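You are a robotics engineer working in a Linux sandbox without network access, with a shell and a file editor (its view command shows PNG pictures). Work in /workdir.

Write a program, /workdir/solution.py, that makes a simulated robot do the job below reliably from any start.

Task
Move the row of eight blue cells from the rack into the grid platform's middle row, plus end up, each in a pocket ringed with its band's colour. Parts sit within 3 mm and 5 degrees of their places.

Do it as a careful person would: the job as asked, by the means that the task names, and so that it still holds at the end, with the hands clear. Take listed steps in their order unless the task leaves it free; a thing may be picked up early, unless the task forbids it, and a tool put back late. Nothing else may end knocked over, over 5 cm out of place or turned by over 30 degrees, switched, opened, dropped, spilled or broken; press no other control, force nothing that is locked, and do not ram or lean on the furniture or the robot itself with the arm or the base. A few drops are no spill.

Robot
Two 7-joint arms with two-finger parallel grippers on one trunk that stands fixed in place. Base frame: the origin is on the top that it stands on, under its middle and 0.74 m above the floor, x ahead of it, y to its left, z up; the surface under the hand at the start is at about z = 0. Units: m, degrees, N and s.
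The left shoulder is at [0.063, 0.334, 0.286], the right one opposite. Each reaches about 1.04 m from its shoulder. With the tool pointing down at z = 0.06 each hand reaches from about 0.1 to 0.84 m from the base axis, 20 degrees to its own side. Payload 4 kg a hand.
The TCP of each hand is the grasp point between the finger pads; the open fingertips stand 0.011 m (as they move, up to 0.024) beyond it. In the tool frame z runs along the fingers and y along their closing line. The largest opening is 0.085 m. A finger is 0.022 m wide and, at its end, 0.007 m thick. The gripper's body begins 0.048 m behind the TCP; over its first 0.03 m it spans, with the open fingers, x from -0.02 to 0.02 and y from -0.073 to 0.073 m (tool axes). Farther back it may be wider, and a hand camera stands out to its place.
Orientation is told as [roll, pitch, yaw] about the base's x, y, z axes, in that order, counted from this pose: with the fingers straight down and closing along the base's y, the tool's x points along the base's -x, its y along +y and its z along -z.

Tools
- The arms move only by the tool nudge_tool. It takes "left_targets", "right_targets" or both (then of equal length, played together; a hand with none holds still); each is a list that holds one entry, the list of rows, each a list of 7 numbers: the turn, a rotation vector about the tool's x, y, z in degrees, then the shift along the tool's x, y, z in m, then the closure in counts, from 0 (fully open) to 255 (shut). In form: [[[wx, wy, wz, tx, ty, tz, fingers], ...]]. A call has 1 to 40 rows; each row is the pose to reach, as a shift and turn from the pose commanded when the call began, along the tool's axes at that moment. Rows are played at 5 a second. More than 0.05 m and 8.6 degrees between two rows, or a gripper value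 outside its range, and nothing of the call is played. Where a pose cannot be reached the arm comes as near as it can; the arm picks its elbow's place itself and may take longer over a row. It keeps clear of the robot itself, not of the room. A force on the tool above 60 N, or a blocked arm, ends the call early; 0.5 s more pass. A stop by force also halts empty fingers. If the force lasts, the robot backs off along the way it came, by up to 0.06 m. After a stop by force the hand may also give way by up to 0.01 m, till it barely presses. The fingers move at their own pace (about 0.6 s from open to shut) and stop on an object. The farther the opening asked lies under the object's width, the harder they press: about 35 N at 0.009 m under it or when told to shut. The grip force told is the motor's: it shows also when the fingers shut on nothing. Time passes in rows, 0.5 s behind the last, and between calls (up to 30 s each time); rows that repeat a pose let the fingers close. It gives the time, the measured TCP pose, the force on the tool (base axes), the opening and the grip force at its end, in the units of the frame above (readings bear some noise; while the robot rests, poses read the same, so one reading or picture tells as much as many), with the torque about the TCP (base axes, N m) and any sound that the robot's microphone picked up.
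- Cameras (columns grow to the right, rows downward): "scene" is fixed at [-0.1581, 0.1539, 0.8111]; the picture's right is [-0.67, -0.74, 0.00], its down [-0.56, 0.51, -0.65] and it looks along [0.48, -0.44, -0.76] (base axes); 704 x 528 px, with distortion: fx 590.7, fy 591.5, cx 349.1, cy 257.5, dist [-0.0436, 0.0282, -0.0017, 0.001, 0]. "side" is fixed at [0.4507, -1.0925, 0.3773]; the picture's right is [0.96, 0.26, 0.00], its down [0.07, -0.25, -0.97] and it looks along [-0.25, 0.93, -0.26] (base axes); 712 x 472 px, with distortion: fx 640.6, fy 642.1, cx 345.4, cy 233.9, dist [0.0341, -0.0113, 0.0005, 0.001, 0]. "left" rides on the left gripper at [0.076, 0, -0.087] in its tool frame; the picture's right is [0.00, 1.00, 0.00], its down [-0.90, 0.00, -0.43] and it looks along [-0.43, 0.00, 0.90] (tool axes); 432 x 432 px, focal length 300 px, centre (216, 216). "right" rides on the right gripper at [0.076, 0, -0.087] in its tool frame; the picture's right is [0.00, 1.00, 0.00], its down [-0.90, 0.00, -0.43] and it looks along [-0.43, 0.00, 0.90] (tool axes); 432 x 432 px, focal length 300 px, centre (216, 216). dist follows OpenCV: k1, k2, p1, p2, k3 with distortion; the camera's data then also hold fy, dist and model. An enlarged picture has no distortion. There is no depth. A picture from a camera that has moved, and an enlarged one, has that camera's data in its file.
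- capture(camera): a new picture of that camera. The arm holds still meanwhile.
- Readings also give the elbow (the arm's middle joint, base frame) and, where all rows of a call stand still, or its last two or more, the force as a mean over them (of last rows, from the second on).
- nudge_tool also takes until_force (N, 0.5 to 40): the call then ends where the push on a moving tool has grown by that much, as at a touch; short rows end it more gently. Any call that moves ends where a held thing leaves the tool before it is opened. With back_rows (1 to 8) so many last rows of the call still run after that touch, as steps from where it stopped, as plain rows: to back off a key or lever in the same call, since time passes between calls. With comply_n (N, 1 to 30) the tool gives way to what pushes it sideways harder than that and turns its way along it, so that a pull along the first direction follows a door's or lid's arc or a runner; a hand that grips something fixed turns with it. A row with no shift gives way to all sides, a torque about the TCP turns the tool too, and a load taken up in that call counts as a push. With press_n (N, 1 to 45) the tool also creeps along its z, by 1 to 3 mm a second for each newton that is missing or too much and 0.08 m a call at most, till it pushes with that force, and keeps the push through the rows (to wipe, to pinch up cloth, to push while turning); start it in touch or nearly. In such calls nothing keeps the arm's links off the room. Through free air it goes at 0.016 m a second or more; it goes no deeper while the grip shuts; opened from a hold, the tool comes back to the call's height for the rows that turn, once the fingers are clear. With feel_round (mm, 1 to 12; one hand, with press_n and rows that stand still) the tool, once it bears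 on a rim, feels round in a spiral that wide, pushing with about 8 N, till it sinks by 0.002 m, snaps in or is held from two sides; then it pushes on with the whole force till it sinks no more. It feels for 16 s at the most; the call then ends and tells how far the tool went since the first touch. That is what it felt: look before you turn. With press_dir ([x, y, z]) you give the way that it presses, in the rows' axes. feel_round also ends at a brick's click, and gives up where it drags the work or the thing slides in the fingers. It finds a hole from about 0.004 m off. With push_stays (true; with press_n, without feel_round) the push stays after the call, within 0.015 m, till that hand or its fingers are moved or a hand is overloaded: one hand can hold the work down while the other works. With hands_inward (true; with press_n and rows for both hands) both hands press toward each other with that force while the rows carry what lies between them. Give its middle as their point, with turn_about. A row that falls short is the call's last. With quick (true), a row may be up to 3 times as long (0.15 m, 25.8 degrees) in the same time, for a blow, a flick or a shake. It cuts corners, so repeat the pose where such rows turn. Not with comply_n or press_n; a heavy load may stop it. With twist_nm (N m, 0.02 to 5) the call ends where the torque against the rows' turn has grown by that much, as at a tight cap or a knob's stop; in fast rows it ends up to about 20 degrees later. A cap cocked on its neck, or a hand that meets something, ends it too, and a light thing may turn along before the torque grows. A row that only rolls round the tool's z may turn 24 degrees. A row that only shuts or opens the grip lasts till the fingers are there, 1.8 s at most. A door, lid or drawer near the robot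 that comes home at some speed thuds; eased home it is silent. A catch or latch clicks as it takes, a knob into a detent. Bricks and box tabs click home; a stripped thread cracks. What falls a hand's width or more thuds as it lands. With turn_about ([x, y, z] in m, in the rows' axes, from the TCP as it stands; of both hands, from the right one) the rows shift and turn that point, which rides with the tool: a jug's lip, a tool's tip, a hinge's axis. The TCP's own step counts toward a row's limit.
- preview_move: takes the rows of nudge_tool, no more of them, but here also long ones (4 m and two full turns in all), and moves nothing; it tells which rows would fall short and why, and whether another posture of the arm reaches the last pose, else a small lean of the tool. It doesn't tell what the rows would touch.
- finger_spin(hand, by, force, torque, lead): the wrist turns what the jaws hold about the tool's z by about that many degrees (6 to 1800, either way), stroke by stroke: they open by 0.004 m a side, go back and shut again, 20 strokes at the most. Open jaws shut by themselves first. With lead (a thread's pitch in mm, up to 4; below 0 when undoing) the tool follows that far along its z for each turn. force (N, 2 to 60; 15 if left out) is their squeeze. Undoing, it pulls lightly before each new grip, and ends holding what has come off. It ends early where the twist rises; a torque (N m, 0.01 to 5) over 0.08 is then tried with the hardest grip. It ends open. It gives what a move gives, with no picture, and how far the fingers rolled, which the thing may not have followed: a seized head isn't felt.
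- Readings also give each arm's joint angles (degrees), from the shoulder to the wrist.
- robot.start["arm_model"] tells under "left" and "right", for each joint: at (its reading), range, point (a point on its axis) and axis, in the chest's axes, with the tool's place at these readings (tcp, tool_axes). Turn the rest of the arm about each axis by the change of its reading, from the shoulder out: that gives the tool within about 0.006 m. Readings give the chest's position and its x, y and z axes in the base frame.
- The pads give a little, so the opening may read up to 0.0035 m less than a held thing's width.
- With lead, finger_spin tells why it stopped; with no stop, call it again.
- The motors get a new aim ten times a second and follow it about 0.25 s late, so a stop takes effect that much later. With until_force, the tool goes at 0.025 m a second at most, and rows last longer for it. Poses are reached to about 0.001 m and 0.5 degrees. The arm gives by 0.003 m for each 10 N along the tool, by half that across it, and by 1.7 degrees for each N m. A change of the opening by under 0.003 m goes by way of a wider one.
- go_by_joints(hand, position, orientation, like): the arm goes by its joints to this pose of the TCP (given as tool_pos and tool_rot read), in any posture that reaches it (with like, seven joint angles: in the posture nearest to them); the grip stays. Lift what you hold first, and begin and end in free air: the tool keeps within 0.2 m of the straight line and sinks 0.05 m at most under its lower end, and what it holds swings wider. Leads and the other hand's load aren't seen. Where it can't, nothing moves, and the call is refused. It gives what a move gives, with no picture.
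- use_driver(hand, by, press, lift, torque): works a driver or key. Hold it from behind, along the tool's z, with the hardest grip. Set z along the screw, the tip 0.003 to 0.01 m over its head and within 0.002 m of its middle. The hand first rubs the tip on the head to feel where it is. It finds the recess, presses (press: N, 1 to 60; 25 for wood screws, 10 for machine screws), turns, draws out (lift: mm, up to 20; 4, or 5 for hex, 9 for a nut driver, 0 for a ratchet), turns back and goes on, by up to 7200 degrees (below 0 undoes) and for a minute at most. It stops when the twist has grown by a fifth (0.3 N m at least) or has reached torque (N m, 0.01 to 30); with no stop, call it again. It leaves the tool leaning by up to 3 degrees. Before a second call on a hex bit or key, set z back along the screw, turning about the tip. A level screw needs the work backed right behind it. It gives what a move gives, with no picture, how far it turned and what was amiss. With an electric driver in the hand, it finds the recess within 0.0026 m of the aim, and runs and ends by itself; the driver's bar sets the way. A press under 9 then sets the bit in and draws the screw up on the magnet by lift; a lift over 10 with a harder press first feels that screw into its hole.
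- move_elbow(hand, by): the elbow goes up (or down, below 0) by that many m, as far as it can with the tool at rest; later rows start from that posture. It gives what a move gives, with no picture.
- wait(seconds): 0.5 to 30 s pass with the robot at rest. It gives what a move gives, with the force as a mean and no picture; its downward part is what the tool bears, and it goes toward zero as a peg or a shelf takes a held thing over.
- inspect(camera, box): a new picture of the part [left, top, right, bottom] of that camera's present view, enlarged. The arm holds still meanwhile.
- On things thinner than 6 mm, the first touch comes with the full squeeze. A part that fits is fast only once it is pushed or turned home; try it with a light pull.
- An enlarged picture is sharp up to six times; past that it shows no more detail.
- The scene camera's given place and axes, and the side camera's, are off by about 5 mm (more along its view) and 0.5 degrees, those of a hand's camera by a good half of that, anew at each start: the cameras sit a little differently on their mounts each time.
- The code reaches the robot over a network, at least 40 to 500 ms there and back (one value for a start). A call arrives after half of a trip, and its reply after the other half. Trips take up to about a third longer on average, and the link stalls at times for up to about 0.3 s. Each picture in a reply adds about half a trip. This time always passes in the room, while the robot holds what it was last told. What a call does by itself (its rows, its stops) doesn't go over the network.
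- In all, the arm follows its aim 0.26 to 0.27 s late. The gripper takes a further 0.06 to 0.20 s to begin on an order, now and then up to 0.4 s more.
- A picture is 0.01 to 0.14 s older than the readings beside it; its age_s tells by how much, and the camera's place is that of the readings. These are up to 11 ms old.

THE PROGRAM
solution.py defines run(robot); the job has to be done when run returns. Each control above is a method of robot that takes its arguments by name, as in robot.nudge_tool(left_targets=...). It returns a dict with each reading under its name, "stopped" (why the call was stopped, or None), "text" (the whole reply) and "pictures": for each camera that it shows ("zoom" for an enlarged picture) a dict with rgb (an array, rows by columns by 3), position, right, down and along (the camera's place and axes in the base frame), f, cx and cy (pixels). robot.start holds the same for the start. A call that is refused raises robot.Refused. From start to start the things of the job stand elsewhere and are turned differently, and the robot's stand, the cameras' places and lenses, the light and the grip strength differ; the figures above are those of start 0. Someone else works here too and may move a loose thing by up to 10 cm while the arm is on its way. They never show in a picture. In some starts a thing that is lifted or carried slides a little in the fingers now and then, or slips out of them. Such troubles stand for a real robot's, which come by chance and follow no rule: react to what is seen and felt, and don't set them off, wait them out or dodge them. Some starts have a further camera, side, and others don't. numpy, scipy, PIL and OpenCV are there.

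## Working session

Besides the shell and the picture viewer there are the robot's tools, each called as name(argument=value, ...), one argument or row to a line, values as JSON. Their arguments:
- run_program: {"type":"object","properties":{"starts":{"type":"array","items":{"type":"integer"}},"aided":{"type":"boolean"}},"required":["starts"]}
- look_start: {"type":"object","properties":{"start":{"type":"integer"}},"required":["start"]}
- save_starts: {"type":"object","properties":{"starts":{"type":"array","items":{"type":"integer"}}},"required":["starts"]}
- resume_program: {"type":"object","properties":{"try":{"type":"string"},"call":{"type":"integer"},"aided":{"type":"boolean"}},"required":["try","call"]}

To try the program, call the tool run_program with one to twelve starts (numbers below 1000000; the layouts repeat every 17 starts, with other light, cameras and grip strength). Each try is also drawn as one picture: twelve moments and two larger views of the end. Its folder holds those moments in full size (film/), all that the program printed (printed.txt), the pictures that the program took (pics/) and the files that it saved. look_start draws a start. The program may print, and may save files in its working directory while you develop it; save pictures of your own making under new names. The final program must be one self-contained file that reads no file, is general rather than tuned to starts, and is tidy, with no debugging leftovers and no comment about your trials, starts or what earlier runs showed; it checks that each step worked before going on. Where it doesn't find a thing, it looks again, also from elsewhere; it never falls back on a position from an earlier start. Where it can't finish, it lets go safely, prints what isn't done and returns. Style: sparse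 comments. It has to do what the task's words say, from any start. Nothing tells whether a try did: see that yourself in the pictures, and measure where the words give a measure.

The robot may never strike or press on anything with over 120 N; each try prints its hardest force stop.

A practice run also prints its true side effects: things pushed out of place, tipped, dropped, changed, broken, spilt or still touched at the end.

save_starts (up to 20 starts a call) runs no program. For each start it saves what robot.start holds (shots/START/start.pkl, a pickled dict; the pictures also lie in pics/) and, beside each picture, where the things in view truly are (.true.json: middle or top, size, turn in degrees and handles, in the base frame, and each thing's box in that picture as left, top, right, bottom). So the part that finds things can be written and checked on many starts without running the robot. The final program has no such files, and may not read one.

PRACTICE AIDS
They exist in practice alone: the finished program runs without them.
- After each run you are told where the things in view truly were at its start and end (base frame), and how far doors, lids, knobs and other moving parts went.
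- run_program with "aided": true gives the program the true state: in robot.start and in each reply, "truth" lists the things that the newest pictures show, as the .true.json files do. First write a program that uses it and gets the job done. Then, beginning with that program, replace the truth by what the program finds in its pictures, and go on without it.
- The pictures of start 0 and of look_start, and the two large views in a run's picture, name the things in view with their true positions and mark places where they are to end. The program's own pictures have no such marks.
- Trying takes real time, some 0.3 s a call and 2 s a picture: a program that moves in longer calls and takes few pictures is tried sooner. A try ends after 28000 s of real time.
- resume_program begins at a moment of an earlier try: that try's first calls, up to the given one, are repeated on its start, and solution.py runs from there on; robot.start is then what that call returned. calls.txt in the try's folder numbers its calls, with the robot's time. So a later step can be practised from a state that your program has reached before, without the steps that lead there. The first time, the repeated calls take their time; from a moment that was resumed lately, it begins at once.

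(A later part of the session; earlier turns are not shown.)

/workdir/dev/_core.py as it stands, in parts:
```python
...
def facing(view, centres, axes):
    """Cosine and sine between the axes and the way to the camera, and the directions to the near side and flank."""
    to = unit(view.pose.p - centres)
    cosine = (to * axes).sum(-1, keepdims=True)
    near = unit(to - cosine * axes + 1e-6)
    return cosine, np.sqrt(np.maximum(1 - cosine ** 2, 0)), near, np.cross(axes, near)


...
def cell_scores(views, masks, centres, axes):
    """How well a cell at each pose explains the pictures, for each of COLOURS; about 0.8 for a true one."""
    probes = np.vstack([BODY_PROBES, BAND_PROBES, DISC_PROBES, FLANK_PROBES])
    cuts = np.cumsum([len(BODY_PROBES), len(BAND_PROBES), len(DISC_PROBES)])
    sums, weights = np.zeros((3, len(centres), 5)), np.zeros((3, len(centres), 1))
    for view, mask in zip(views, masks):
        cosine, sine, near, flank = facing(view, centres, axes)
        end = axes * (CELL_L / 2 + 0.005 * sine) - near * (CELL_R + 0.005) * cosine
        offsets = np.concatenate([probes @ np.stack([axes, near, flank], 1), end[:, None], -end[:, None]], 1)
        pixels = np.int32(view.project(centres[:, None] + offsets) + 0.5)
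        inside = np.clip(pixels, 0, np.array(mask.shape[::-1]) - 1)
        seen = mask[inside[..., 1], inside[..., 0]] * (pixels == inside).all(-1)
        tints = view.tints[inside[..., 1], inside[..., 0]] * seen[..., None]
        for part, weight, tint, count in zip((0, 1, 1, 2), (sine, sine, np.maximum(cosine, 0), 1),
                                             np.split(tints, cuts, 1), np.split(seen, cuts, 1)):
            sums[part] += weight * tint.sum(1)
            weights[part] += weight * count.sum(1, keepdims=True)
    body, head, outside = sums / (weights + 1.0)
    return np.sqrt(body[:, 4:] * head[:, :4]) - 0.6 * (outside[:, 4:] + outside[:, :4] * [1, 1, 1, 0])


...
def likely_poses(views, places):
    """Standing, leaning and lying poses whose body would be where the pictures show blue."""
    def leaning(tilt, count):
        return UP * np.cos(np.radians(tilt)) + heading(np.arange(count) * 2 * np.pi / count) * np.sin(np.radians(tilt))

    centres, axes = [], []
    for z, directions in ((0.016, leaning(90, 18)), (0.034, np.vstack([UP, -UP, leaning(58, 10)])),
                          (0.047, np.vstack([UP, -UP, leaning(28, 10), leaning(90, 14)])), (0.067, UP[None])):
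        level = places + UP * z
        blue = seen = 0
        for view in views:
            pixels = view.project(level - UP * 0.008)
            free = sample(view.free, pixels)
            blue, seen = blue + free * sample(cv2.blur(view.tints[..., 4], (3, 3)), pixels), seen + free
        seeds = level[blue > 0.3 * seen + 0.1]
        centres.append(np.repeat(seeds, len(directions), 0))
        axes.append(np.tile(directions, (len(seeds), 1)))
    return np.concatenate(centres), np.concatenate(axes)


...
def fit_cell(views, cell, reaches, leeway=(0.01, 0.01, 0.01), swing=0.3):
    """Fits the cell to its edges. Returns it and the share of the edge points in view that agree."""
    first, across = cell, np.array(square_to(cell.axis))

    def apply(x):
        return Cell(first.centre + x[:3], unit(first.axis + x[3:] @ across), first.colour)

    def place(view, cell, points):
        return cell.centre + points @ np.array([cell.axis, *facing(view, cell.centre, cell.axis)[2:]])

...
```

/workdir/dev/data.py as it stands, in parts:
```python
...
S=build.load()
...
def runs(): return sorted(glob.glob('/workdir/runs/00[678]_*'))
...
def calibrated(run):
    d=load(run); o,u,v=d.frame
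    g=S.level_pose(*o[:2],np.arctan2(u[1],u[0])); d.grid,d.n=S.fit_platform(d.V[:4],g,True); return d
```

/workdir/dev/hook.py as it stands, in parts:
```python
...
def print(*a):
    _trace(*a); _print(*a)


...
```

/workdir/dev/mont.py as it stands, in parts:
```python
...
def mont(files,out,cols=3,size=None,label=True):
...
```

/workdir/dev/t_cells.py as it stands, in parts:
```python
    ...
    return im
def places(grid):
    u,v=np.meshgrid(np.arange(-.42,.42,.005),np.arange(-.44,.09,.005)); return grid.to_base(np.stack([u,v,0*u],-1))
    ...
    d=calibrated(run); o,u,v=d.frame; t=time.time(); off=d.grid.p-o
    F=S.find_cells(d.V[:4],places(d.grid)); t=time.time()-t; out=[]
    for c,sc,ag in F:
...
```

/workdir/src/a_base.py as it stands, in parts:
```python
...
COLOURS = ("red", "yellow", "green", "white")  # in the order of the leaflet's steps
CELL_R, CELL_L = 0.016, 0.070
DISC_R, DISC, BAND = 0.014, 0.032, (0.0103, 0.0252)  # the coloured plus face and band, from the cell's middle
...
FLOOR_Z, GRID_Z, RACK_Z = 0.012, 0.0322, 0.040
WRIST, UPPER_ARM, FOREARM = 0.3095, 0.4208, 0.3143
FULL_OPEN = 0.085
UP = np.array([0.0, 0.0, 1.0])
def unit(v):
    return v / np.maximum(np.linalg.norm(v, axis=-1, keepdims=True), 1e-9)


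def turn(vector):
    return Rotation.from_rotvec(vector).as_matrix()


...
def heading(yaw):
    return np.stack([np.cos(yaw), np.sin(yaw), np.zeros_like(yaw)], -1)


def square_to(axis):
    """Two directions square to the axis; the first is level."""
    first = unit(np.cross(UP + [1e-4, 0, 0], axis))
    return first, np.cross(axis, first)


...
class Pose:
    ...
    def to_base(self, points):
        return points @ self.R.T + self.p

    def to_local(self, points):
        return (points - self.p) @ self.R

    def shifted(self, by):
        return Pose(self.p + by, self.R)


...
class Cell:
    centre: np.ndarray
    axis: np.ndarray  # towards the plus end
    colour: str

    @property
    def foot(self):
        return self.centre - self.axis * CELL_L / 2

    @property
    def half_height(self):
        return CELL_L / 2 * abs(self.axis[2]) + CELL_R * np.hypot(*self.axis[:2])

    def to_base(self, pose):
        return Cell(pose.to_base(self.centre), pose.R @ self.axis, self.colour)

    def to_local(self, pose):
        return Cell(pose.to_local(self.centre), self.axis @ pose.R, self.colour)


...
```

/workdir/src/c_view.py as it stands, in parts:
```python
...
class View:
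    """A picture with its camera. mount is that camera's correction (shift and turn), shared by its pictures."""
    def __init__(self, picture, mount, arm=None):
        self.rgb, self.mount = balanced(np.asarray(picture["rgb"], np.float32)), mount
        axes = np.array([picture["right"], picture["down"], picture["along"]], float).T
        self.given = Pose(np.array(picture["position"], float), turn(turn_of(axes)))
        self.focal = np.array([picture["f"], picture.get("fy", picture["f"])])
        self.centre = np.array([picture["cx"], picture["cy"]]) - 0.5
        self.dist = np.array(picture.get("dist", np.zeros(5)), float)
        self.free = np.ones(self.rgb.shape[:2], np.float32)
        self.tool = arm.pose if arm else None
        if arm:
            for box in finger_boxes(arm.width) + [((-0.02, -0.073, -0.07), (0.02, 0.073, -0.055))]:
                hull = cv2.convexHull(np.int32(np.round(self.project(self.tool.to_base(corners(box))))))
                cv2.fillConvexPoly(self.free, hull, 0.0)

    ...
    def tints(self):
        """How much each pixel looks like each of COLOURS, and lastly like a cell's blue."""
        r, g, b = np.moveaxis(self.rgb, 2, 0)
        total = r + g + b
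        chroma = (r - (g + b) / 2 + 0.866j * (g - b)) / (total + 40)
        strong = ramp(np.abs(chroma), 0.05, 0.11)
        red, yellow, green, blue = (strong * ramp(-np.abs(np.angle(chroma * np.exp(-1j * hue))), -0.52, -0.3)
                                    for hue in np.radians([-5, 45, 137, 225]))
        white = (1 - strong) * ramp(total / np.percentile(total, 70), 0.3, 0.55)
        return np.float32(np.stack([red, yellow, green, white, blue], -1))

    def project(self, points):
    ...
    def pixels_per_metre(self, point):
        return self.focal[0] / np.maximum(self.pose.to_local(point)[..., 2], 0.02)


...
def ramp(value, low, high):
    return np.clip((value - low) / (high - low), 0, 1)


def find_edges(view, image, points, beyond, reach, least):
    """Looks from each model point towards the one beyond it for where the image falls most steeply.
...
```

View /workdir/view/a.png

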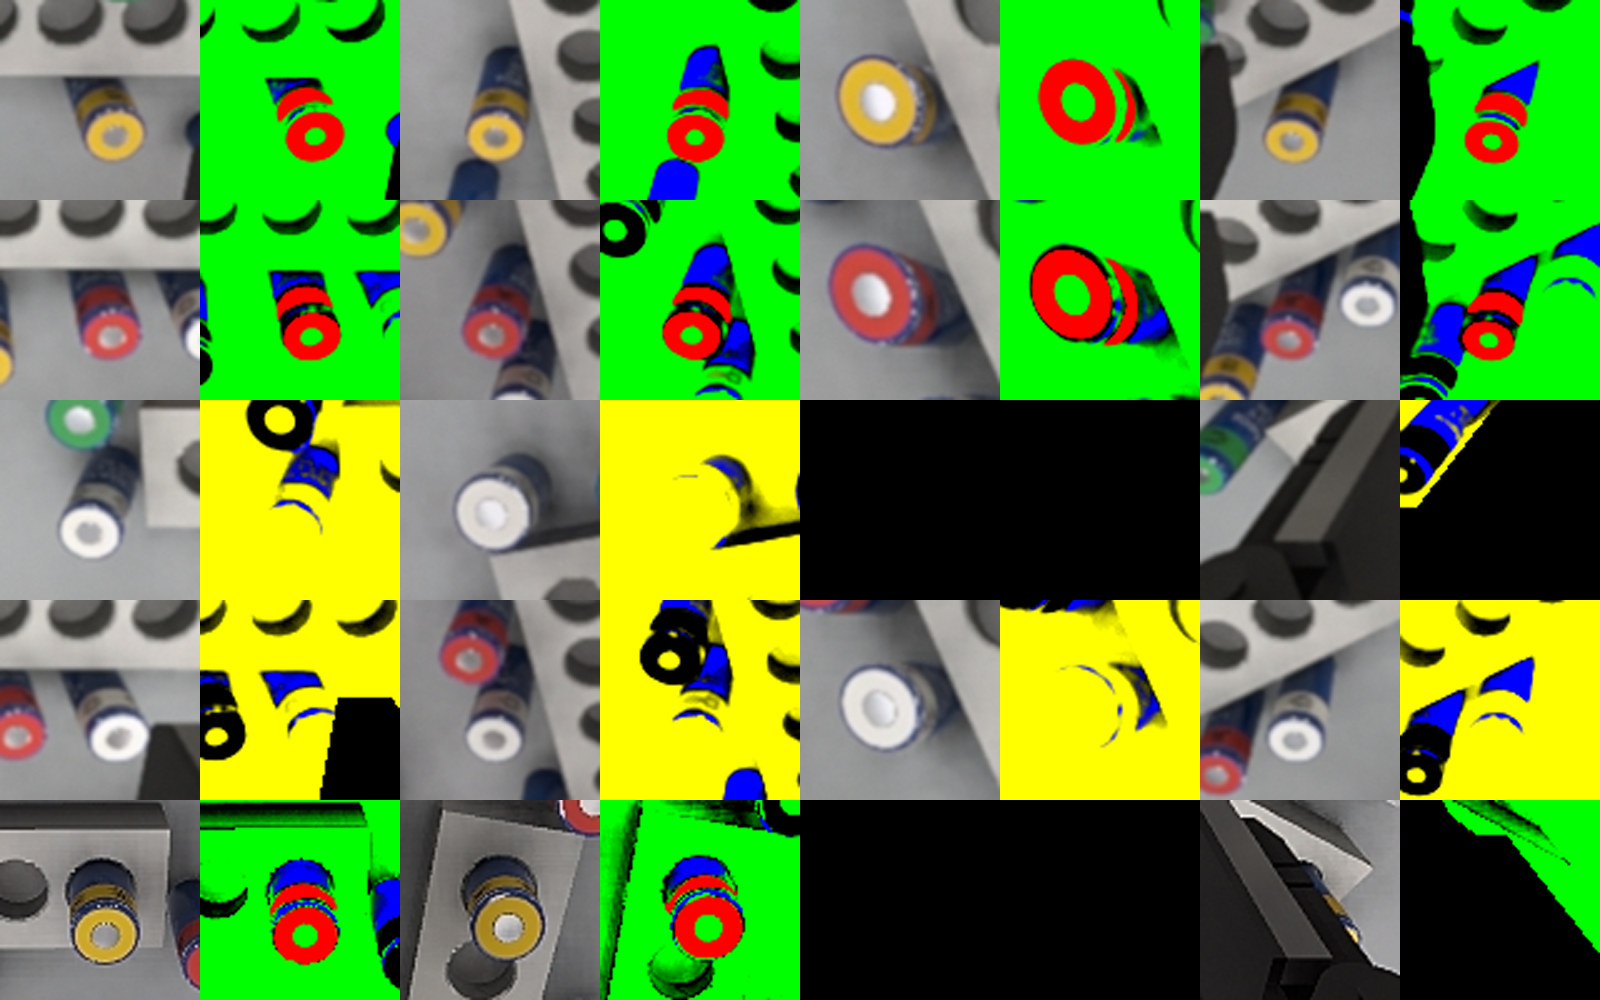

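```bash
cd /workdir; cat > src/d_cells.py <<'E'


# ---------------------------------------------------------------- finding cells

def facing(view, centres, axes):
    """Cosine and sine between the axes and the way to the camera, and the directions to the near side and flank."""
    to = unit(view.pose.p - centres)
    cosine = (to * axes).sum(-1, keepdims=True)
    near = unit(to - cosine * axes + 1e-6)
    return cosine, np.sqrt(np.maximum(1 - cosine ** 2, 0)), near, np.cross(axes, near)


def on_cylinder(stations, radius, angles):
    return np.array([[s, radius * np.cos(a), radius * np.sin(a)] for s in stations for a in np.radians(angles)])


BODY_PROBES = on_cylinder((-0.028, -0.016, -0.005, 0.005, 0.0283), CELL_R, (-40, 0, 40))
BAND_PROBES = on_cylinder((0.014, 0.0215), CELL_R, (-45, 0, 45))
DISC_PROBES = on_cylinder((DISC,), 0.0105, range(0, 360, 60))
FLANK_PROBES = on_cylinder((-0.018, 0.003, 0.025), CELL_R + 0.005, (-90, 90))


def cover(view, slabs=(), cells=()):
    """For each pixel, the height under which a point would be hidden by the fingers, the slabs or the cells."""
    heights = np.full(view.free.shape, -1, np.float32)

    def paint(points, height):
        if view.pose.to_local(points)[:, 2].max() > 0.05:
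            cv2.fillConvexPoly(heights, cv2.convexHull(np.int32(np.round(view.project(points)))), height)

    for top in slabs:
        paint(top, top[0, 2])
    rims = on_cylinder((-CELL_L / 2 - 0.002, CELL_L / 2), CELL_R + 0.002, range(0, 360, 20))
    for cell in cells:
        paint(cell.centre + rims @ np.array([cell.axis, *square_to(cell.axis)]), 9)
    return np.where(view.free > 0.5, heights, 9)


def look_up(view, heights, points):
    """The points' pixel indices, and whether the camera sees them."""
    pixels = np.int32(view.project(points) + 0.5)
    inside = np.clip(pixels, 0, np.array(heights.shape[::-1]) - 1)
    index = inside[..., 1], inside[..., 0]
    return index, (points[..., 2] > heights[index]) & (pixels == inside).all(-1)


def cell_scores(views, covers, centres, axes):
    """How well a cell at each pose explains the pictures, for each of COLOURS; about 0.8 for a true one."""
    probes = np.vstack([BODY_PROBES, BAND_PROBES, DISC_PROBES, FLANK_PROBES])
    cuts = np.cumsum([len(BODY_PROBES), len(BAND_PROBES), len(DISC_PROBES)])
    sums, weights = np.zeros((3, len(centres), 5)), np.zeros((3, len(centres), 1))
    for view, heights in zip(views, covers):
        cosine, sine, near, flank = facing(view, centres, axes)
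        end = axes * (CELL_L / 2 + 0.005 * sine) - near * (CELL_R + 0.005) * cosine
        offsets = np.concatenate([probes @ np.stack([axes, near, flank], 1), end[:, None], -end[:, None]], 1)
        index, seen = look_up(view, heights, centres[:, None] + offsets)
        body, band, disc, outside = np.split(view.tints[index] * seen[..., None], cuts, 1)
        disc[..., WHITE] = disc[..., BRIGHT]
        for part, weight, tints, count in zip((0, 1, 1, 2), (sine ** 2, sine, np.maximum(cosine, 0), 1),
                                              (body, band, disc, outside), np.split(seen, cuts, 1)):
            sums[part] += weight * tints.sum(1)[:, :5]
            weights[part] += weight * count.sum(1, keepdims=True)
    body, head, outside = sums / (weights + [[[0.6]], [[1.5]], [[2.0]]])
    return np.sqrt(body[:, [BLUE]] * head[:, :4]) - 0.6 * (outside[:, [BLUE]] + outside[:, :4] * [1, 1, 1, 0])


def likely_poses(views, covers, places):
    """Standing, leaning and lying poses whose body would be where the pictures show blue."""
    def leaning(tilt, count):
        return UP * np.cos(np.radians(tilt)) + heading(np.arange(count) * 2 * np.pi / count) * np.sin(np.radians(tilt))

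    centres, axes = [], []
    for z, directions in ((0.016, leaning(90, 16)), (0.035, np.vstack([UP, -UP, leaning(58, 8)])),
                          (0.047, np.vstack([UP, -UP, leaning(28, 8), leaning(90, 12)])), (0.067, UP[None])):
        level = places + UP * z
        blue = count = 0
        for view, heights in zip(views, covers):
            index, seen = look_up(view, heights, level - UP * 0.004)
            blue, count = blue + seen * cv2.blur(view.tints[..., BLUE], (3, 3))[index], count + seen
        for directions, least in ((directions[directions[:, 2] > 0.8], 0.05), (directions[directions[:, 2] <= 0.8], 0.4)):
            seeds = level[blue > least * count + 0.05]
            centres.append(np.repeat(seeds, len(directions), 0))
            axes.append(np.tile(directions, (len(seeds), 1)))
    return np.concatenate(centres), np.concatenate(axes)


def polish(views, covers, centres, axes, colours):
    """Improves each pose by a random search. Returns the cells and their scores, the best first."""
    rng = np.random.default_rng(0)
    for spread in (1, 1, 0.7, 0.5, 0.3):
        noise = spread * rng.normal(size=(2, 30, 1, 3)) * (np.arange(30) > 0)[:, None, None]
        centres, axes = centres + 0.0025 * noise[0], unit(axes + 0.07 * noise[1])
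        scores = cell_scores(views, covers, centres.reshape(-1, 3), axes.reshape(-1, 3))[:, colours]
        scores = scores.reshape(30, -1, len(colours))
        best = scores.max(2).argmax(0), np.arange(scores.shape[1])
        centres, axes, scores = centres[best], axes[best], scores[best]
    return [(Cell(centres[k], axes[k], COLOURS[colours[scores[k].argmax()]]), scores[k].max())
            for k in np.argsort(-scores.max(1))]


def find_cells(views, slabs, places, known=()):
    """The cells over these places, other than the known ones. White comes last, as much else is white too."""
    found = []
    covers = [cover(view, slabs, known) for view in views]
    centres, axes = likely_poses(views, covers, places)
    scores = np.concatenate([cell_scores(views, covers, centres[i:i + 4000], axes[i:i + 4000])
                             for i in range(0, len(centres) + 1, 4000)])
    for colours in ([0, 1, 2], [WHITE]):
        pool = np.flatnonzero(scores[:, colours].max(1) > 0.25)
        for _ in range(16):
            score = cell_scores(views, covers, centres[pool], axes[pool])[:, colours].max(1)
            pool = pool[np.argsort(-score)[:(score > 0.3).sum()]]
            if not len(pool):
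                break
            near = pool[np.linalg.norm(centres[pool] - centres[pool[0]], axis=1) < 0.025]
            rivals = near[np.sort(np.unique(axes[near], axis=0, return_index=True)[1])[:8]]
            fits = [(*fit_cell(views, covers, cell, (0.004, 0.002)), score)
                    for cell, score in polish(views, covers, centres[rivals], axes[rivals], colours)[:3]]
            cell, agreement, score = max(fits, key=lambda fit: fit[1] + fit[2])
            if score > 0.5 and agreement > 0.5 and cell.centre[2] > cell.half_height - 0.008:
                found.append(cell)
                cell.note = score, agreement
                covers = [cover(view, slabs, [*known, *found]) for view in views]
            pool = pool[np.linalg.norm(centres[pool] - centres[pool[0]], axis=1) > 0.012]
    return found


def cell_outline(view, cell):
    """Points on the edges that face the camera, and points just beyond them, along (axis, near side, flank).

    The first pair bounds the coloured parts, the second pair the blue body.
    """
    cosine, sine = (float(v[0]) for v in facing(view, cell.centre, cell.axis)[:2])
    edge = np.degrees(np.arccos(min(CELL_R / (np.linalg.norm(view.pose.p - cell.centre) * max(sine, 1e-3)), 1)))
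    step, head, body = 0.0005, [], []
    if cosine > 0.25:
        head.append([on_cylinder([DISC], r, range(0, 360, 15)) for r in (DISC_R, DISC_R + step)])
    if sine > 0.3:
        arc = np.linspace(-0.7 * edge, 0.7 * edge, 9)
        head += [[on_cylinder([s], CELL_R, arc) for s in pair]
                 for pair in ((BAND[0], BAND[0] - step), (BAND[1], BAND[1] + step))]
        body.append([on_cylinder(np.linspace(-0.03, 0.006, 6), r, (-edge, edge)) for r in (CELL_R, CELL_R + step)])
        foot = arc if (view.pose.p - cell.foot) @ cell.axis > 0 else arc + 180
        body.append([on_cylinder([s], CELL_R - step, foot) for s in (-CELL_L / 2, -CELL_L / 2 - step)])
    return [np.concatenate(part, 1) if part else np.zeros((2, 0, 3)) for part in (head, body)]


def fit_cell(views, covers, cell, reaches, leeway=np.eye(3) * 0.01, swing=0.3):
    """Fits the cell to its edges. Returns it and the share of the edge points in view that agree."""
    first, across = cell, np.array(square_to(cell.axis))

    def apply(x):
        return Cell(first.centre + x[:3] @ leeway, unit(first.axis + swing * x[3:] @ across), first.colour)

    def place(view, cell, points):
        return cell.centre + points @ np.array([cell.axis, *facing(view, cell.centre, cell.axis)[2:]])

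    def misses(x, edges):
        cell = apply(x)
        return np.concatenate([((view.project(place(view, cell, points)) - pixels) * normals).sum(1) / spread
                               for view, points, pixels, normals, spread in edges] + [x])

    x = np.zeros(5)
    for reach in reaches:
        edges, visible = [], 0
        for view, heights in zip(views, covers):
            scale, outline = view.pixels_per_metre(cell.centre), cell_outline(view, cell)
            for image, least, spread, pair in zip(view.head_and_body, (5, 2.5), (1, 2), outline):
                points, beyond = pair[:, look_up(view, heights, place(view, cell, pair[0]))[1]]
                if len(points):
                    found, pixels, normals = find_edges(view, image, place(view, cell, points),
                                                        place(view, cell, beyond), max(1.5, reach * scale), least)
                    edges.append((view, points[found], pixels, normals, spread * (0.6 + 1e-4 * scale)))
                    visible += len(points)
        fit = least_squares(misses, x, args=(edges,), loss="cauchy", f_scale=max(1, reach / 0.002), max_nfev=8)
        x, cell = fit.x, apply(fit.x)
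    return cell, (np.abs(fit.fun[:-5]) < 1.2).sum() / (visible + 5)
E
python3 - <<'E'
s=open('src/c_view.py').read()
s=s.replace('''        """How much each pixel looks like each of COLOURS, and lastly like a cell's blue."""''','''        """How much each pixel looks like each of COLOURS, like a cell's blue, and like a white face in full light."""''')
s=s.replace('''        white = (1 - strong) * ramp(total / np.percentile(total, 70), 0.3, 0.55)
        return np.float32(np.stack([red, yellow, green, white, blue], -1))
''','''        light = total / np.percentile(total, 65)
        white, bright = (1 - strong) * ramp(light, 0.3, 0.55), (1 - strong) * ramp(light, 0.8, 1.25)
        return np.float32(np.stack([red, yellow, green, white, blue, bright], -1))

    @cached_property
    def head_and_body(self):
        r, g, b = np.moveaxis(self.rgb, 2, 0)
        return r + g - b, b - (r + g) / 2
''')
s=s.replace('''    @property
    def pose(self):
        return Pose(self.given.to_base(self.mount[:3]), self.given.R @ turn(self.mount[3:]))
''','''    @property
    def pose(self):
        return self.mounted(*self.mount)
''')
s=s.replace('''        self.focal = np''','''        self.mounted = lru_cache(1)(lambda *by: Pose(self.given.to_base(np.array(by[:3])), self.given.R @ turn(by[3:])))
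        self.focal = np''')
open('src/c_view.py','w').write(s)
s=open('src/a_base.py').read()
s=s.replace("CELL_R, CELL_L =","WHITE, BLUE, BRIGHT = 3, 4, 5  # layers of View.tints\nCELL_R, CELL_L =")
s=s.replace("WRIST, UPPER","BLOCK_HALF, RACK_HALF = np.array([0.178, 0.067]), np.array([0.188, 0.034])\nWRIST, UPPER")
s+='''

def slab_top(pose, half, z):
    return pose.to_base(np.array([[i * half[0], j * half[1], z] for i in (-1, 1) for j in (-1, 1)]))
'''
open('src/a_base.py','w').write(s)
s=open('dev/t_cells.py').read()
s=s.replace("F=S.find_cells(d.V[:4],places(d.grid))","F=[(c,*c.note) for c in S.find_cells(d.V[:4],slabs(d),places(d.grid))]")
s=s.replace("def places","def slabs(d): return [S.slab_top(d.grid,S.BLOCK_HALF,S.GRID_Z),S.slab_top(d.grid.shifted(-.155*d.grid.R[:,1]),S.RACK_HALF,S.RACK_Z)]\ndef places")
open('dev/t_cells.py','w').write(s)
E
cd dev; python3 t_cells.py
```

```text
0 8 8.4s y 0.95 0.91 e2 z-1 t86/90 | g 0.91 0.87 e2 z-1 t91/90 | g 0.86 0.74 e1 z0 t1/0 | r 0.85 0.78 e2 z-0 t3/0 | r 0.88 0.84 e1 z0 t1/0 | y 0.79 0.85 e1 z1 t0/0 | w 0.90 0.83 e1 z1 t0/0 | w 0.86 0.83 e1 z-0 t2/0 RRYYGGWW 0.88
15 8 6.6s r 0.79 0.68 e1 z-0 t0/0 | g 0.78 0.73 e1 z-0 t1/0 | r 0.86 0.70 e2 z-1 t1/0 | y 0.73 0.79 e2 z-0 t2/0 | y 0.79 0.76 e2 z1 t2/0 | g 0.86 0.58 e1 z-0 t1/0 | w 0.92 0.92 e3 z-2 t87/90 | w 0.95 0.88 e0 z0 t33/33 RRYYGGWW 0.88
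7 7 10.5s y 0.89 0.88 e0 z1 t0/0 | g 0.93 0.74 e2 z-1 t21/21 | y 0.88 0.86 e1 z-0 t0/0 | g 0.84 0.68 e1 z0 t1/0 | r 0.60 0.77 e1 z-1 t0/0 | w 0.95 0.84 e1 z-1 t25/25 | w 0.82 0.84 e0 z1 t1/0 RRYYGGWW 0.90
18 8 6.2s g 0.92 0.75 e1 z-1 t29/29 | g 0.94 0.72 e1 z-0 t32/31 | r 0.70 0.65 e1 z2 t1/0 | r 0.84 0.77 e0 z0 t1/0 | y 0.80 0.83 e1 z-1 t0/0 | y 0.68 0.88 e1 z0 t1/0 | w 0.94 0.90 e0 z0 t1/0 | w 0.90 0.85 e0 z1 t1/0 RRYYGGWW 0.90
19 8 10.1s g 0.92 0.88 e1 z-1 t1/0 | g 0.93 0.85 e1 z-1 t1/0 | r 0.88 0.77 e1 z-1 t1/0 | y 0.93 0.89 e2 z-0 t29/28 | r 0.95 0.90 e1 z-1 t1/0 | y 0.88 0.87 e1 z0 t1/0 | w 0.93 0.94 e1 z-0 t27/26 | w 0.88 0.87 e1 z-0 t0/0 RRYYGGWW 0.88
20 8 6.6s y 0.86 0.82 e1 z-0 t2/0 | r 0.87 0.82 e1 z-1 t1/0 | y 0.88 0.85 e0 z-0 t0/0 | g 0.95 0.91 e1 z-0 t34/33 | g 0.77 0.78 e1 z-0 t2/0 | r 0.91 0.82 e1 z-0 t1/0 | w 0.90 0.88 e1 z0 t1/0 | w 0.88 0.83 e1 z0 t1/0 RRYYGGWW 0.90
21 7 9.7s g 0.88 0.66 e1 z1 t1/0 | y 0.88 0.87 e1 z1 t1/0 | r 0.94 0.80 e1 z-1 t36/35 | g 0.90 0.69 e1 z0 t1/0 | r 0.74 0.79 e2 z0 t2/0 | w 0.95 0.89 e0 z-0 t29/29 | w 0.80 0.75 e0 z-0 t1/0 RRYYGGWW 0.90
22 8 6.0s g 0.91 0.69 e1 z1 t1/0 | g 0.84 0.69 e1 z-0 t1/0 | y 0.78 0.82 e1 z-0 t1/0 | y 0.80 0.87 e2 z-0 t1/0 | r 0.81 0.82 e1 z-1 t0/0 | r 0.72 0.75 e3 z-1 t3/0 | w 0.76 0.83 e1 z-0 t1/0 | w 0.64 0.83 e1 z1 t1/0 RRYYGGWW 0.92
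23 8 11.5s r 0.91 0.78 e0 z0 t1/0 | r 0.93 0.84 e2 z-1 t31/30 | g 0.93 0.81 e1 z0 t25/25 | g 0.88 0.79 e1 z0 t1/0 | y 0.93 0.89 e1 z0 t1/0 | y 0.77 0.84 e0 z-0 t2/0 | w 0.96 0.93 e1 z-1 t28/28 | w 0.92 0.83 e1 z0 t1/0 RRYYGGWW 0.88
25 8 7.2s y 0.91 0.88 e1 z0 t0/0 | g 0.90 0.83 e2 z-0 t28/27 | y 0.87 0.80 e1 z1 t1/0 | r 0.86 0.88 e1 z-0 t29/28 | g 0.79 0.78 e1 z-0 t1/0 | r 0.91 0.82 e1 z-0 t1/0 | w 0.93 0.90 e1 z0 t1/0 | w 0.89 0.87 e1 z0 t1/0 RRYYGGWW 0.88
17 8 7.3s g 0.93 0.86 e2 z-1 t90/90 | y 0.94 0.90 e2 z-2 t88/90 | g 0.81 0.80 e0 z-0 t1/0 | r 0.83 0.81 e1 z-0 t1/0 | r 0.88 0.89 e0 z-0 t0/0 | y 0.82 0.85 e1 z1 t0/0 | w 0.92 0.85 e1 z0 t0/0 | w 0.87 0.85 e0 z0 t2/0 RRYYGGWW 0.88
26 8 8.5s g 0.90 0.78 e1 z-0 t3/0 | r 0.93 0.81 e0 z0 t0/0 | g 0.95 0.89 e1 z-0 t24/23 | y 0.91 0.89 e0 z0 t1/0 | r 0.75 0.80 e1 z0 t1/0 | y 0.74 0.79 e2 z1 t4/0 | w 0.93 0.90 e0 z1 t0/0 | w 0.87 0.86 e0 z0 t0/0 RRYYGGWW 0.88
30 8 6.4s r 0.90 0.81 e1 z-0 t28/28 | y 0.89 0.80 e1 z1 t2/0 | r 0.88 0.81 e1 z1 t1/0 | g 0.81 0.75 e1 z0 t1/0 | g 0.87 0.71 e2 z1 t0/0 | y 0.61 0.73 e0 z0 t1/0 | w 0.89 0.79 e1 z1 t1/0 | w 0.83 0.82 e1 z1 t1/0 RRYYGGWW 0.88
31 8 7.0s g 0.91 0.81 e1 z-0 t0/0 | y 0.94 0.91 e1 z-0 t30/29 | g 0.90 0.78 e1 z0 t1/0 | y 0.93 0.89 e0 z0 t0/0 | r 0.89 0.81 e1 z-0 t2/0 | r 0.86 0.79 e0 z-0 t1/0 | w 0.86 0.84 e1 z0 t0/0 | w 0.90 0.87 e0 z0 t1/0 RRYYGGWW 0.91
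```

```bash
cd /workdir/dev; cat > t_miss.py <<'E'
from t_cells import *
ims=[]
for run in runs():
    s=int(run.split('start')[-1])
    if s not in [int(a) for a in sys.argv[1:]]: continue
    d=calibrated(run); o,u,v=d.frame; off=d.grid.p-o; V=d.V[:4]; cov=[S.cover(x,slabs(d)) for x in V]
    F=S.find_cells(V,slabs(d),places(d.grid))
    for t in d.cells:
        c=S.Cell(np.array(t['centre'])+off,S.UP,t['name'].split('-')[0]); k=S.COLOURS.index(c.colour)
        if min(np.linalg.norm(f.centre-c.centre) for f in F)<.01: continue
        sc=S.cell_scores(V,cov,c.centre[None],c.axis[None])[0]
        C,A=S.likely_poses(V,cov,places(d.grid)); n=(np.linalg.norm(C-c.centre,axis=1)<.006)&(A[:,2]>.99)
        print(s,c.colour,np.round(sc*100),[round(float(S.cell_scores([x],[h],c.centre[None],c.axis[None])[0,k]),2) for x,h in zip(V,cov)],'agree %.2f'%S.fit_cell(V,cov,c,(.004,.002))[1],n.sum(),len(C),S.cell_scores(V,cov,C[n],A[n])[:,k]*100)
        for x in V:
            q=np.int32(x.project(c.centre)); 
            for im in(x.rgb[...,::-1],255*x.tints[...,[4,5,k]]*x.free[...,None]):
                im=np.pad(np.uint8(np.clip(im,0,255)),((600,600),(600,600),(0,0))); qq=np.clip(q,-500,900)+600
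                ims.append(cv2.resize(im[qq[1]-40:qq[1]+40,qq[0]-40:qq[0]+40],(200,200),interpolation=cv2.INTER_CUBIC))
mont(ims[:64],'/workdir/view/a.png',8)
E
python3 t_miss.py 7 21
```

```text
7 red [65.  0.  0.  6.] [0.66, 0.52, 0.0, 0.0] agree 0.75 0 13695 []
21 yellow [ 0. 67.  0.  4.] [0.66, 0.56, 0.0, 0.0] agree 0.81 0 15606 []
```

View /workdir/view/a.png

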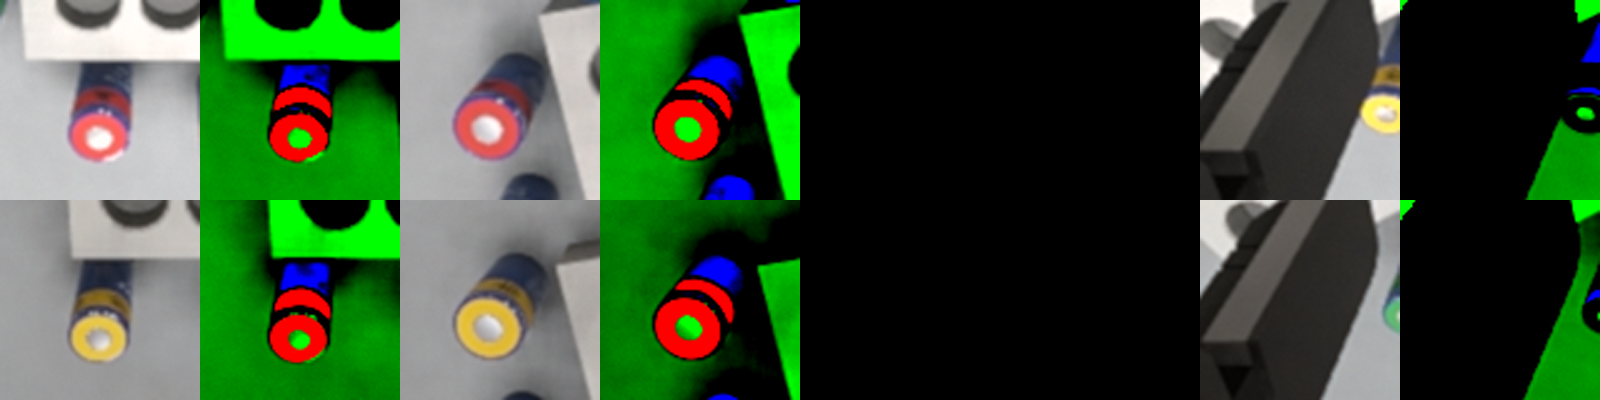

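```bash
cd /workdir; python3 - <<'E'
s=open('src/d_cells.py').read()
a=s.index("        level = places + UP * z"); b=s.index("    return np.concatenate(centres), np.concatenate(axes)")
s=s[:a]+'''        level = places + UP * z
        for axis in directions:
            blue = count = 0
            for view, heights in zip(views, covers):
                near = facing(view, level, axis)[2]
                index, seen = look_up(view, heights, level - 0.006 * axis + CELL_R * near)
                blue, count = blue + seen * view.tints[(*index, BLUE)], count + seen
            centres.append(level[blue > 0.35 * count + 0.1])
            axes.append(np.tile(axis, (len(centres[-1]), 1)))
'''+s[b:]
open('src/d_cells.py','w').write(s)
E
cd dev; python3 t_cells.py | cut -c1-20; python3 - <<'E'
from t_cells import *
import cProfile,pstats
d=calibrated(runs()[2]); cProfile.run('S.find_cells(d.V[:4],slabs(d),places(d.grid))','/tmp/p'); pstats.Stats('/tmp/p').sort_stats('cumtime').print_stats(14)
E
```

```text
0 8 9.1s y 0.95 0.91
15 8 8.8s r 0.84 0.7
7 8 9.9s y 0.89 0.88
18 8 7.3s g 0.92 0.7
19 8 13.1s g 0.92 0.
20 8 7.6s r 0.90 0.8
21 8 8.9s g 0.88 0.6
22 8 7.8s g 0.91 0.6
23 8 16.4s r 0.91 0.
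25 8 9.1s y 0.91 0.8
17 8 9.2s g 0.93 0.8
26 8 11.2s g 0.90 0.
30 8 8.9s r 0.90 0.8
31 8 8.5s g 0.91 0.8
Mon Dec 21 16:45:13 2026    /tmp/p

         2554510 function calls (2554101 primitive calls) in 11.894 seconds

   Ordered by: cumulative time
   List reduced from 333 to 14 due to restriction <14>

   ncalls  tottime  percall  cumtime  percall filename:lineno(function)
        1    0.000    0.000   11.894   11.894 {built-in method builtins.exec}
        1    0.000    0.000   11.894   11.894 <string>:1(<module>)
        1    0.005    0.005   11.893   11.893 /workdir/dev/_core.py:580(find_cells)
       30    0.027    0.001    8.104    0.270 /workdir/dev/_core.py:627(fit_cell)
     2459    0.228    0.000    6.197    0.003 /workdir/dev/_core.py:637(misses)
    18325    0.850    0.000    5.545    0.000 /workdir/dev/_core.py:484(facing)
```

```bash
cd /workdir; python3 - <<'E'
s=open('src/d_cells.py').read()
a=s.index("def fit_cell")
s=s[:a]+'''def fit_cell(views, covers, cell, reaches, leeway=(0.01, 0.01, 0.01, 0.3, 0.3)):
    """Fits the cell to its edges. Returns it and the share of the edge points in view that agree."""
    first, x = cell, np.zeros(5)
    shifts, swings = np.diag(leeway[:3]), np.array(square_to(cell.axis)) * np.array(leeway[3:])[:, None]
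    for reach in reaches:
        slopes, misses, visible = [np.zeros((0, 5))], [np.zeros(0)], 0
        for view, heights in zip(views, covers):
            scale = view.pixels_per_metre(cell.centre)
            frame = np.array([cell.axis, *facing(view, cell.centre, cell.axis)[2:]])
            for image, least, spread, pair in zip(view.head_and_body, (5, 2.5), (1, 2), cell_outline(view, cell)):
                pair = cell.centre + pair @ frame
                points, beyond = pair[:, look_up(view, heights, pair[0])[1]]
                if not len(points):
                    continue
                visible += len(points)
                found, pixels, normals = find_edges(view, image, points, beyond, max(1.5, reach * scale), least)
                points, normals = points[found], normals / (spread * (0.6 + 1e-4 * scale))
                moves = [*shifts, *(np.cross(np.cross(cell.axis, swing), points - cell.centre) for swing in swings)]
                miss = ((view.project(points) - pixels) * normals).sum(1)
                slopes.append(np.stack([(((view.project(points + 1e-3 * move) - pixels) * normals).sum(1) - miss) * 1e3
                                        for move in moves], 1))
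                misses.append(miss - slopes[-1] @ x)
        slopes, misses = np.concatenate(slopes), np.concatenate(misses)
        for tolerance in np.geomspace(max(1, reach / 0.0007), 1, 6):
            weighted = slopes.T / (1 + ((slopes @ x + misses) / tolerance) ** 2)
            x = -np.linalg.solve(weighted @ slopes + np.eye(5), weighted @ misses)
        cell = Cell(first.centre + x[:3] @ shifts, unit(first.axis + x[3:] @ swings), first.colour)
    return cell, (np.abs(slopes @ x + misses) < 1.2).sum() / (visible + 5)
'''
s=s.replace("(0.004, 0.002)), score)","(0.004, 0.003, 0.002)), score)")
open('src/d_cells.py','w').write(s)
E
cd dev; python3 t_cells.py | cut -c1-250
```

```text
0 8 5.5s y 0.95 0.93 e2 z-1 t87/90 | g 0.91 0.88 e2 z-1 t91/90 | r 0.88 0.85 e1 z0 t1/0 | g 0.86 0.76 e1 z0 t1/0 | r 0.85 0.81 e1 z-0 t1/0 | y 0.78 0.82 e1 z1 t0/0 | w 0.90 0.83 e1 z1 t0/0 | w 0.85 0.85 e0 z-0 t0/0 RRYYGGWW 0.88
15 8 5.4s r 0.84 0.72 e1 z-1 t1/0 | g 0.89 0.58 e1 z-0 t1/0 | r 0.79 0.70 e1 z-0 t1/0 | y 0.81 0.81 e1 z1 t1/0 | g 0.78 0.76 e1 z-0 t1/0 | y 0.73 0.83 e1 z-0 t1/0 | w 0.92 0.92 e3 z-2 t87/90 | w 0.95 0.87 e0 z0 t33/33 RRYYGGWW 0.88
7 8 5.2s y 0.89 0.88 e0 z1 t0/0 | y 0.85 0.87 e1 z-0 t0/0 | g 0.93 0.73 e2 z-1 t21/21 | r 0.78 0.75 e1 z-1 t0/0 | g 0.84 0.74 e1 z0 t1/0 | r 0.66 0.75 e1 z-1 t0/0 | w 0.95 0.84 e1 z-1 t25/25 | w 0.82 0.87 e0 z1 t0/0 RRYYGGWW 0.90
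18 8 5.0s g 0.92 0.76 e1 z-1 t29/29 | r 0.85 0.78 e0 z0 t1/0 | g 0.94 0.74 e1 z-0 t31/31 | y 0.79 0.81 e1 z-1 t1/0 | y 0.67 0.88 e1 z0 t1/0 | r 0.70 0.64 e1 z2 t1/0 | w 0.94 0.90 e0 z0 t1/0 | w 0.90 0.85 e0 z1 t1/0 RRYYGGWW 0.90
19 8 7.2s g 0.92 0.89 e1 z-1 t1/0 | g 0.93 0.84 e1 z-1 t1/0 | r 0.88 0.78 e1 z-1 t1/0 | y 0.93 0.91 e2 z-0 t29/28 | r 0.95 0.90 e1 z-1 t1/0 | y 0.88 0.88 e1 z-0 t1/0 | w 0.93 0.94 e1 z-0 t27/26 | w 0.88 0.87 e1 z-0 t0/0 RRYYGGWW 0.88
20 8 5.4s r 0.90 0.85 e0 z-0 t1/0 | y 0.88 0.87 e0 z-0 t0/0 | y 0.86 0.85 e1 z-0 t0/0 | r 0.87 0.84 e1 z-1 t1/0 | g 0.95 0.92 e1 z-0 t34/33 | g 0.77 0.79 e0 z-0 t0/0 | w 0.90 0.90 e0 z0 t0/0 | w 0.88 0.82 e1 z0 t1/0 RRYYGGWW 0.90
21 8 5.5s g 0.88 0.70 e1 z1 t0/0 | g 0.90 0.72 e1 z0 t1/0 | y 0.88 0.89 e1 z1 t1/0 | r 0.74 0.79 e2 z0 t1/0 | r 0.94 0.81 e1 z-1 t36/35 | y 0.66 0.83 e1 z1 t0/0 | w 0.95 0.89 e0 z-0 t29/29 | w 0.82 0.77 e1 z-0 t1/0 RRYYGGWW 0.90
22 8 4.5s g 0.91 0.70 e1 z1 t1/0 | g 0.84 0.71 e1 z-0 t1/0 | y 0.78 0.85 e1 z-0 t0/0 | y 0.81 0.87 e2 z-0 t1/0 | r 0.72 0.77 e2 z-1 t2/0 | r 0.79 0.82 e1 z-1 t0/0 | w 0.78 0.83 e2 z-0 t2/0 | w 0.65 0.83 e1 z0 t1/0 RRYYGGWW 0.92
23 8 7.7s r 0.91 0.79 e1 z0 t0/0 | r 0.93 0.84 e2 z-1 t31/30 | g 0.93 0.85 e2 z-0 t25/25 | g 0.88 0.81 e1 z0 t1/0 | y 0.93 0.89 e1 z0 t1/0 | y 0.77 0.86 e1 z-0 t0/0 | w 0.96 0.93 e1 z-1 t28/28 | w 0.92 0.82 e1 z0 t1/0 RRYYGGWW 0.88
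25 8 5.4s y 0.91 0.88 e1 z0 t0/0 | g 0.90 0.87 e2 z-0 t28/27 | y 0.87 0.83 e1 z1 t1/0 | r 0.89 0.81 e1 z-0 t1/0 | r 0.86 0.88 e1 z-0 t29/28 | g 0.79 0.78 e1 z-1 t1/0 | w 0.93 0.89 e1 z0 t0/0 | w 0.89 0.89 e1 z0 t1/0 RRYYGGWW 0.88
17 8 5.6s g 0.93 0.79 e2 z-1 t90/90 | y 0.94 0.87 e2 z-2 t88/90 | r 0.90 0.82 e0 z-0 t0/0 | g 0.81 0.85 e1 z-0 t1/0 | y 0.80 0.84 e1 z1 t0/0 | r 0.83 0.80 e1 z-0 t0/0 | w 0.92 0.85 e1 z0 t0/0 | w 0.89 0.87 e0 z-0 t0/0 RRYYGGWW 0.88
26 8 6.1s g 0.90 0.83 e0 z-0 t1/0 | r 0.93 0.80 e0 z0 t0/0 | y 0.91 0.90 e0 z0 t1/0 | g 0.95 0.90 e1 z-0 t24/23 | r 0.75 0.80 e1 z1 t1/0 | y 0.74 0.77 e1 z1 t1/0 | w 0.93 0.92 e0 z1 t0/0 | w 0.87 0.86 e0 z0 t0/0 RRYYGGWW 0.88
30 8 4.9s r 0.90 0.83 e1 z-0 t28/28 | y 0.89 0.81 e1 z1 t1/0 | r 0.88 0.79 e1 z1 t1/0 | g 0.81 0.76 e1 z0 t1/0 | g 0.87 0.72 e2 z1 t0/0 | y 0.65 0.77 e1 z1 t1/0 | w 0.89 0.81 e1 z1 t1/0 | w 0.85 0.83 e2 z1 t1/0 RRYYGGWW 0.88
31 8 5.4s g 0.91 0.82 e1 z-0 t0/0 | y 0.94 0.91 e1 z-0 t30/29 | g 0.90 0.81 e1 z1 t0/0 | y 0.93 0.91 e0 z0 t0/0 | r 0.86 0.79 e0 z-0 t1/0 | r 0.89 0.83 e0 z-0 t0/0 | w 0.86 0.86 e1 z0 t0/0 | w 0.90 0.88 e0 z0 t1/0 RRYYGGWW 0.91
```

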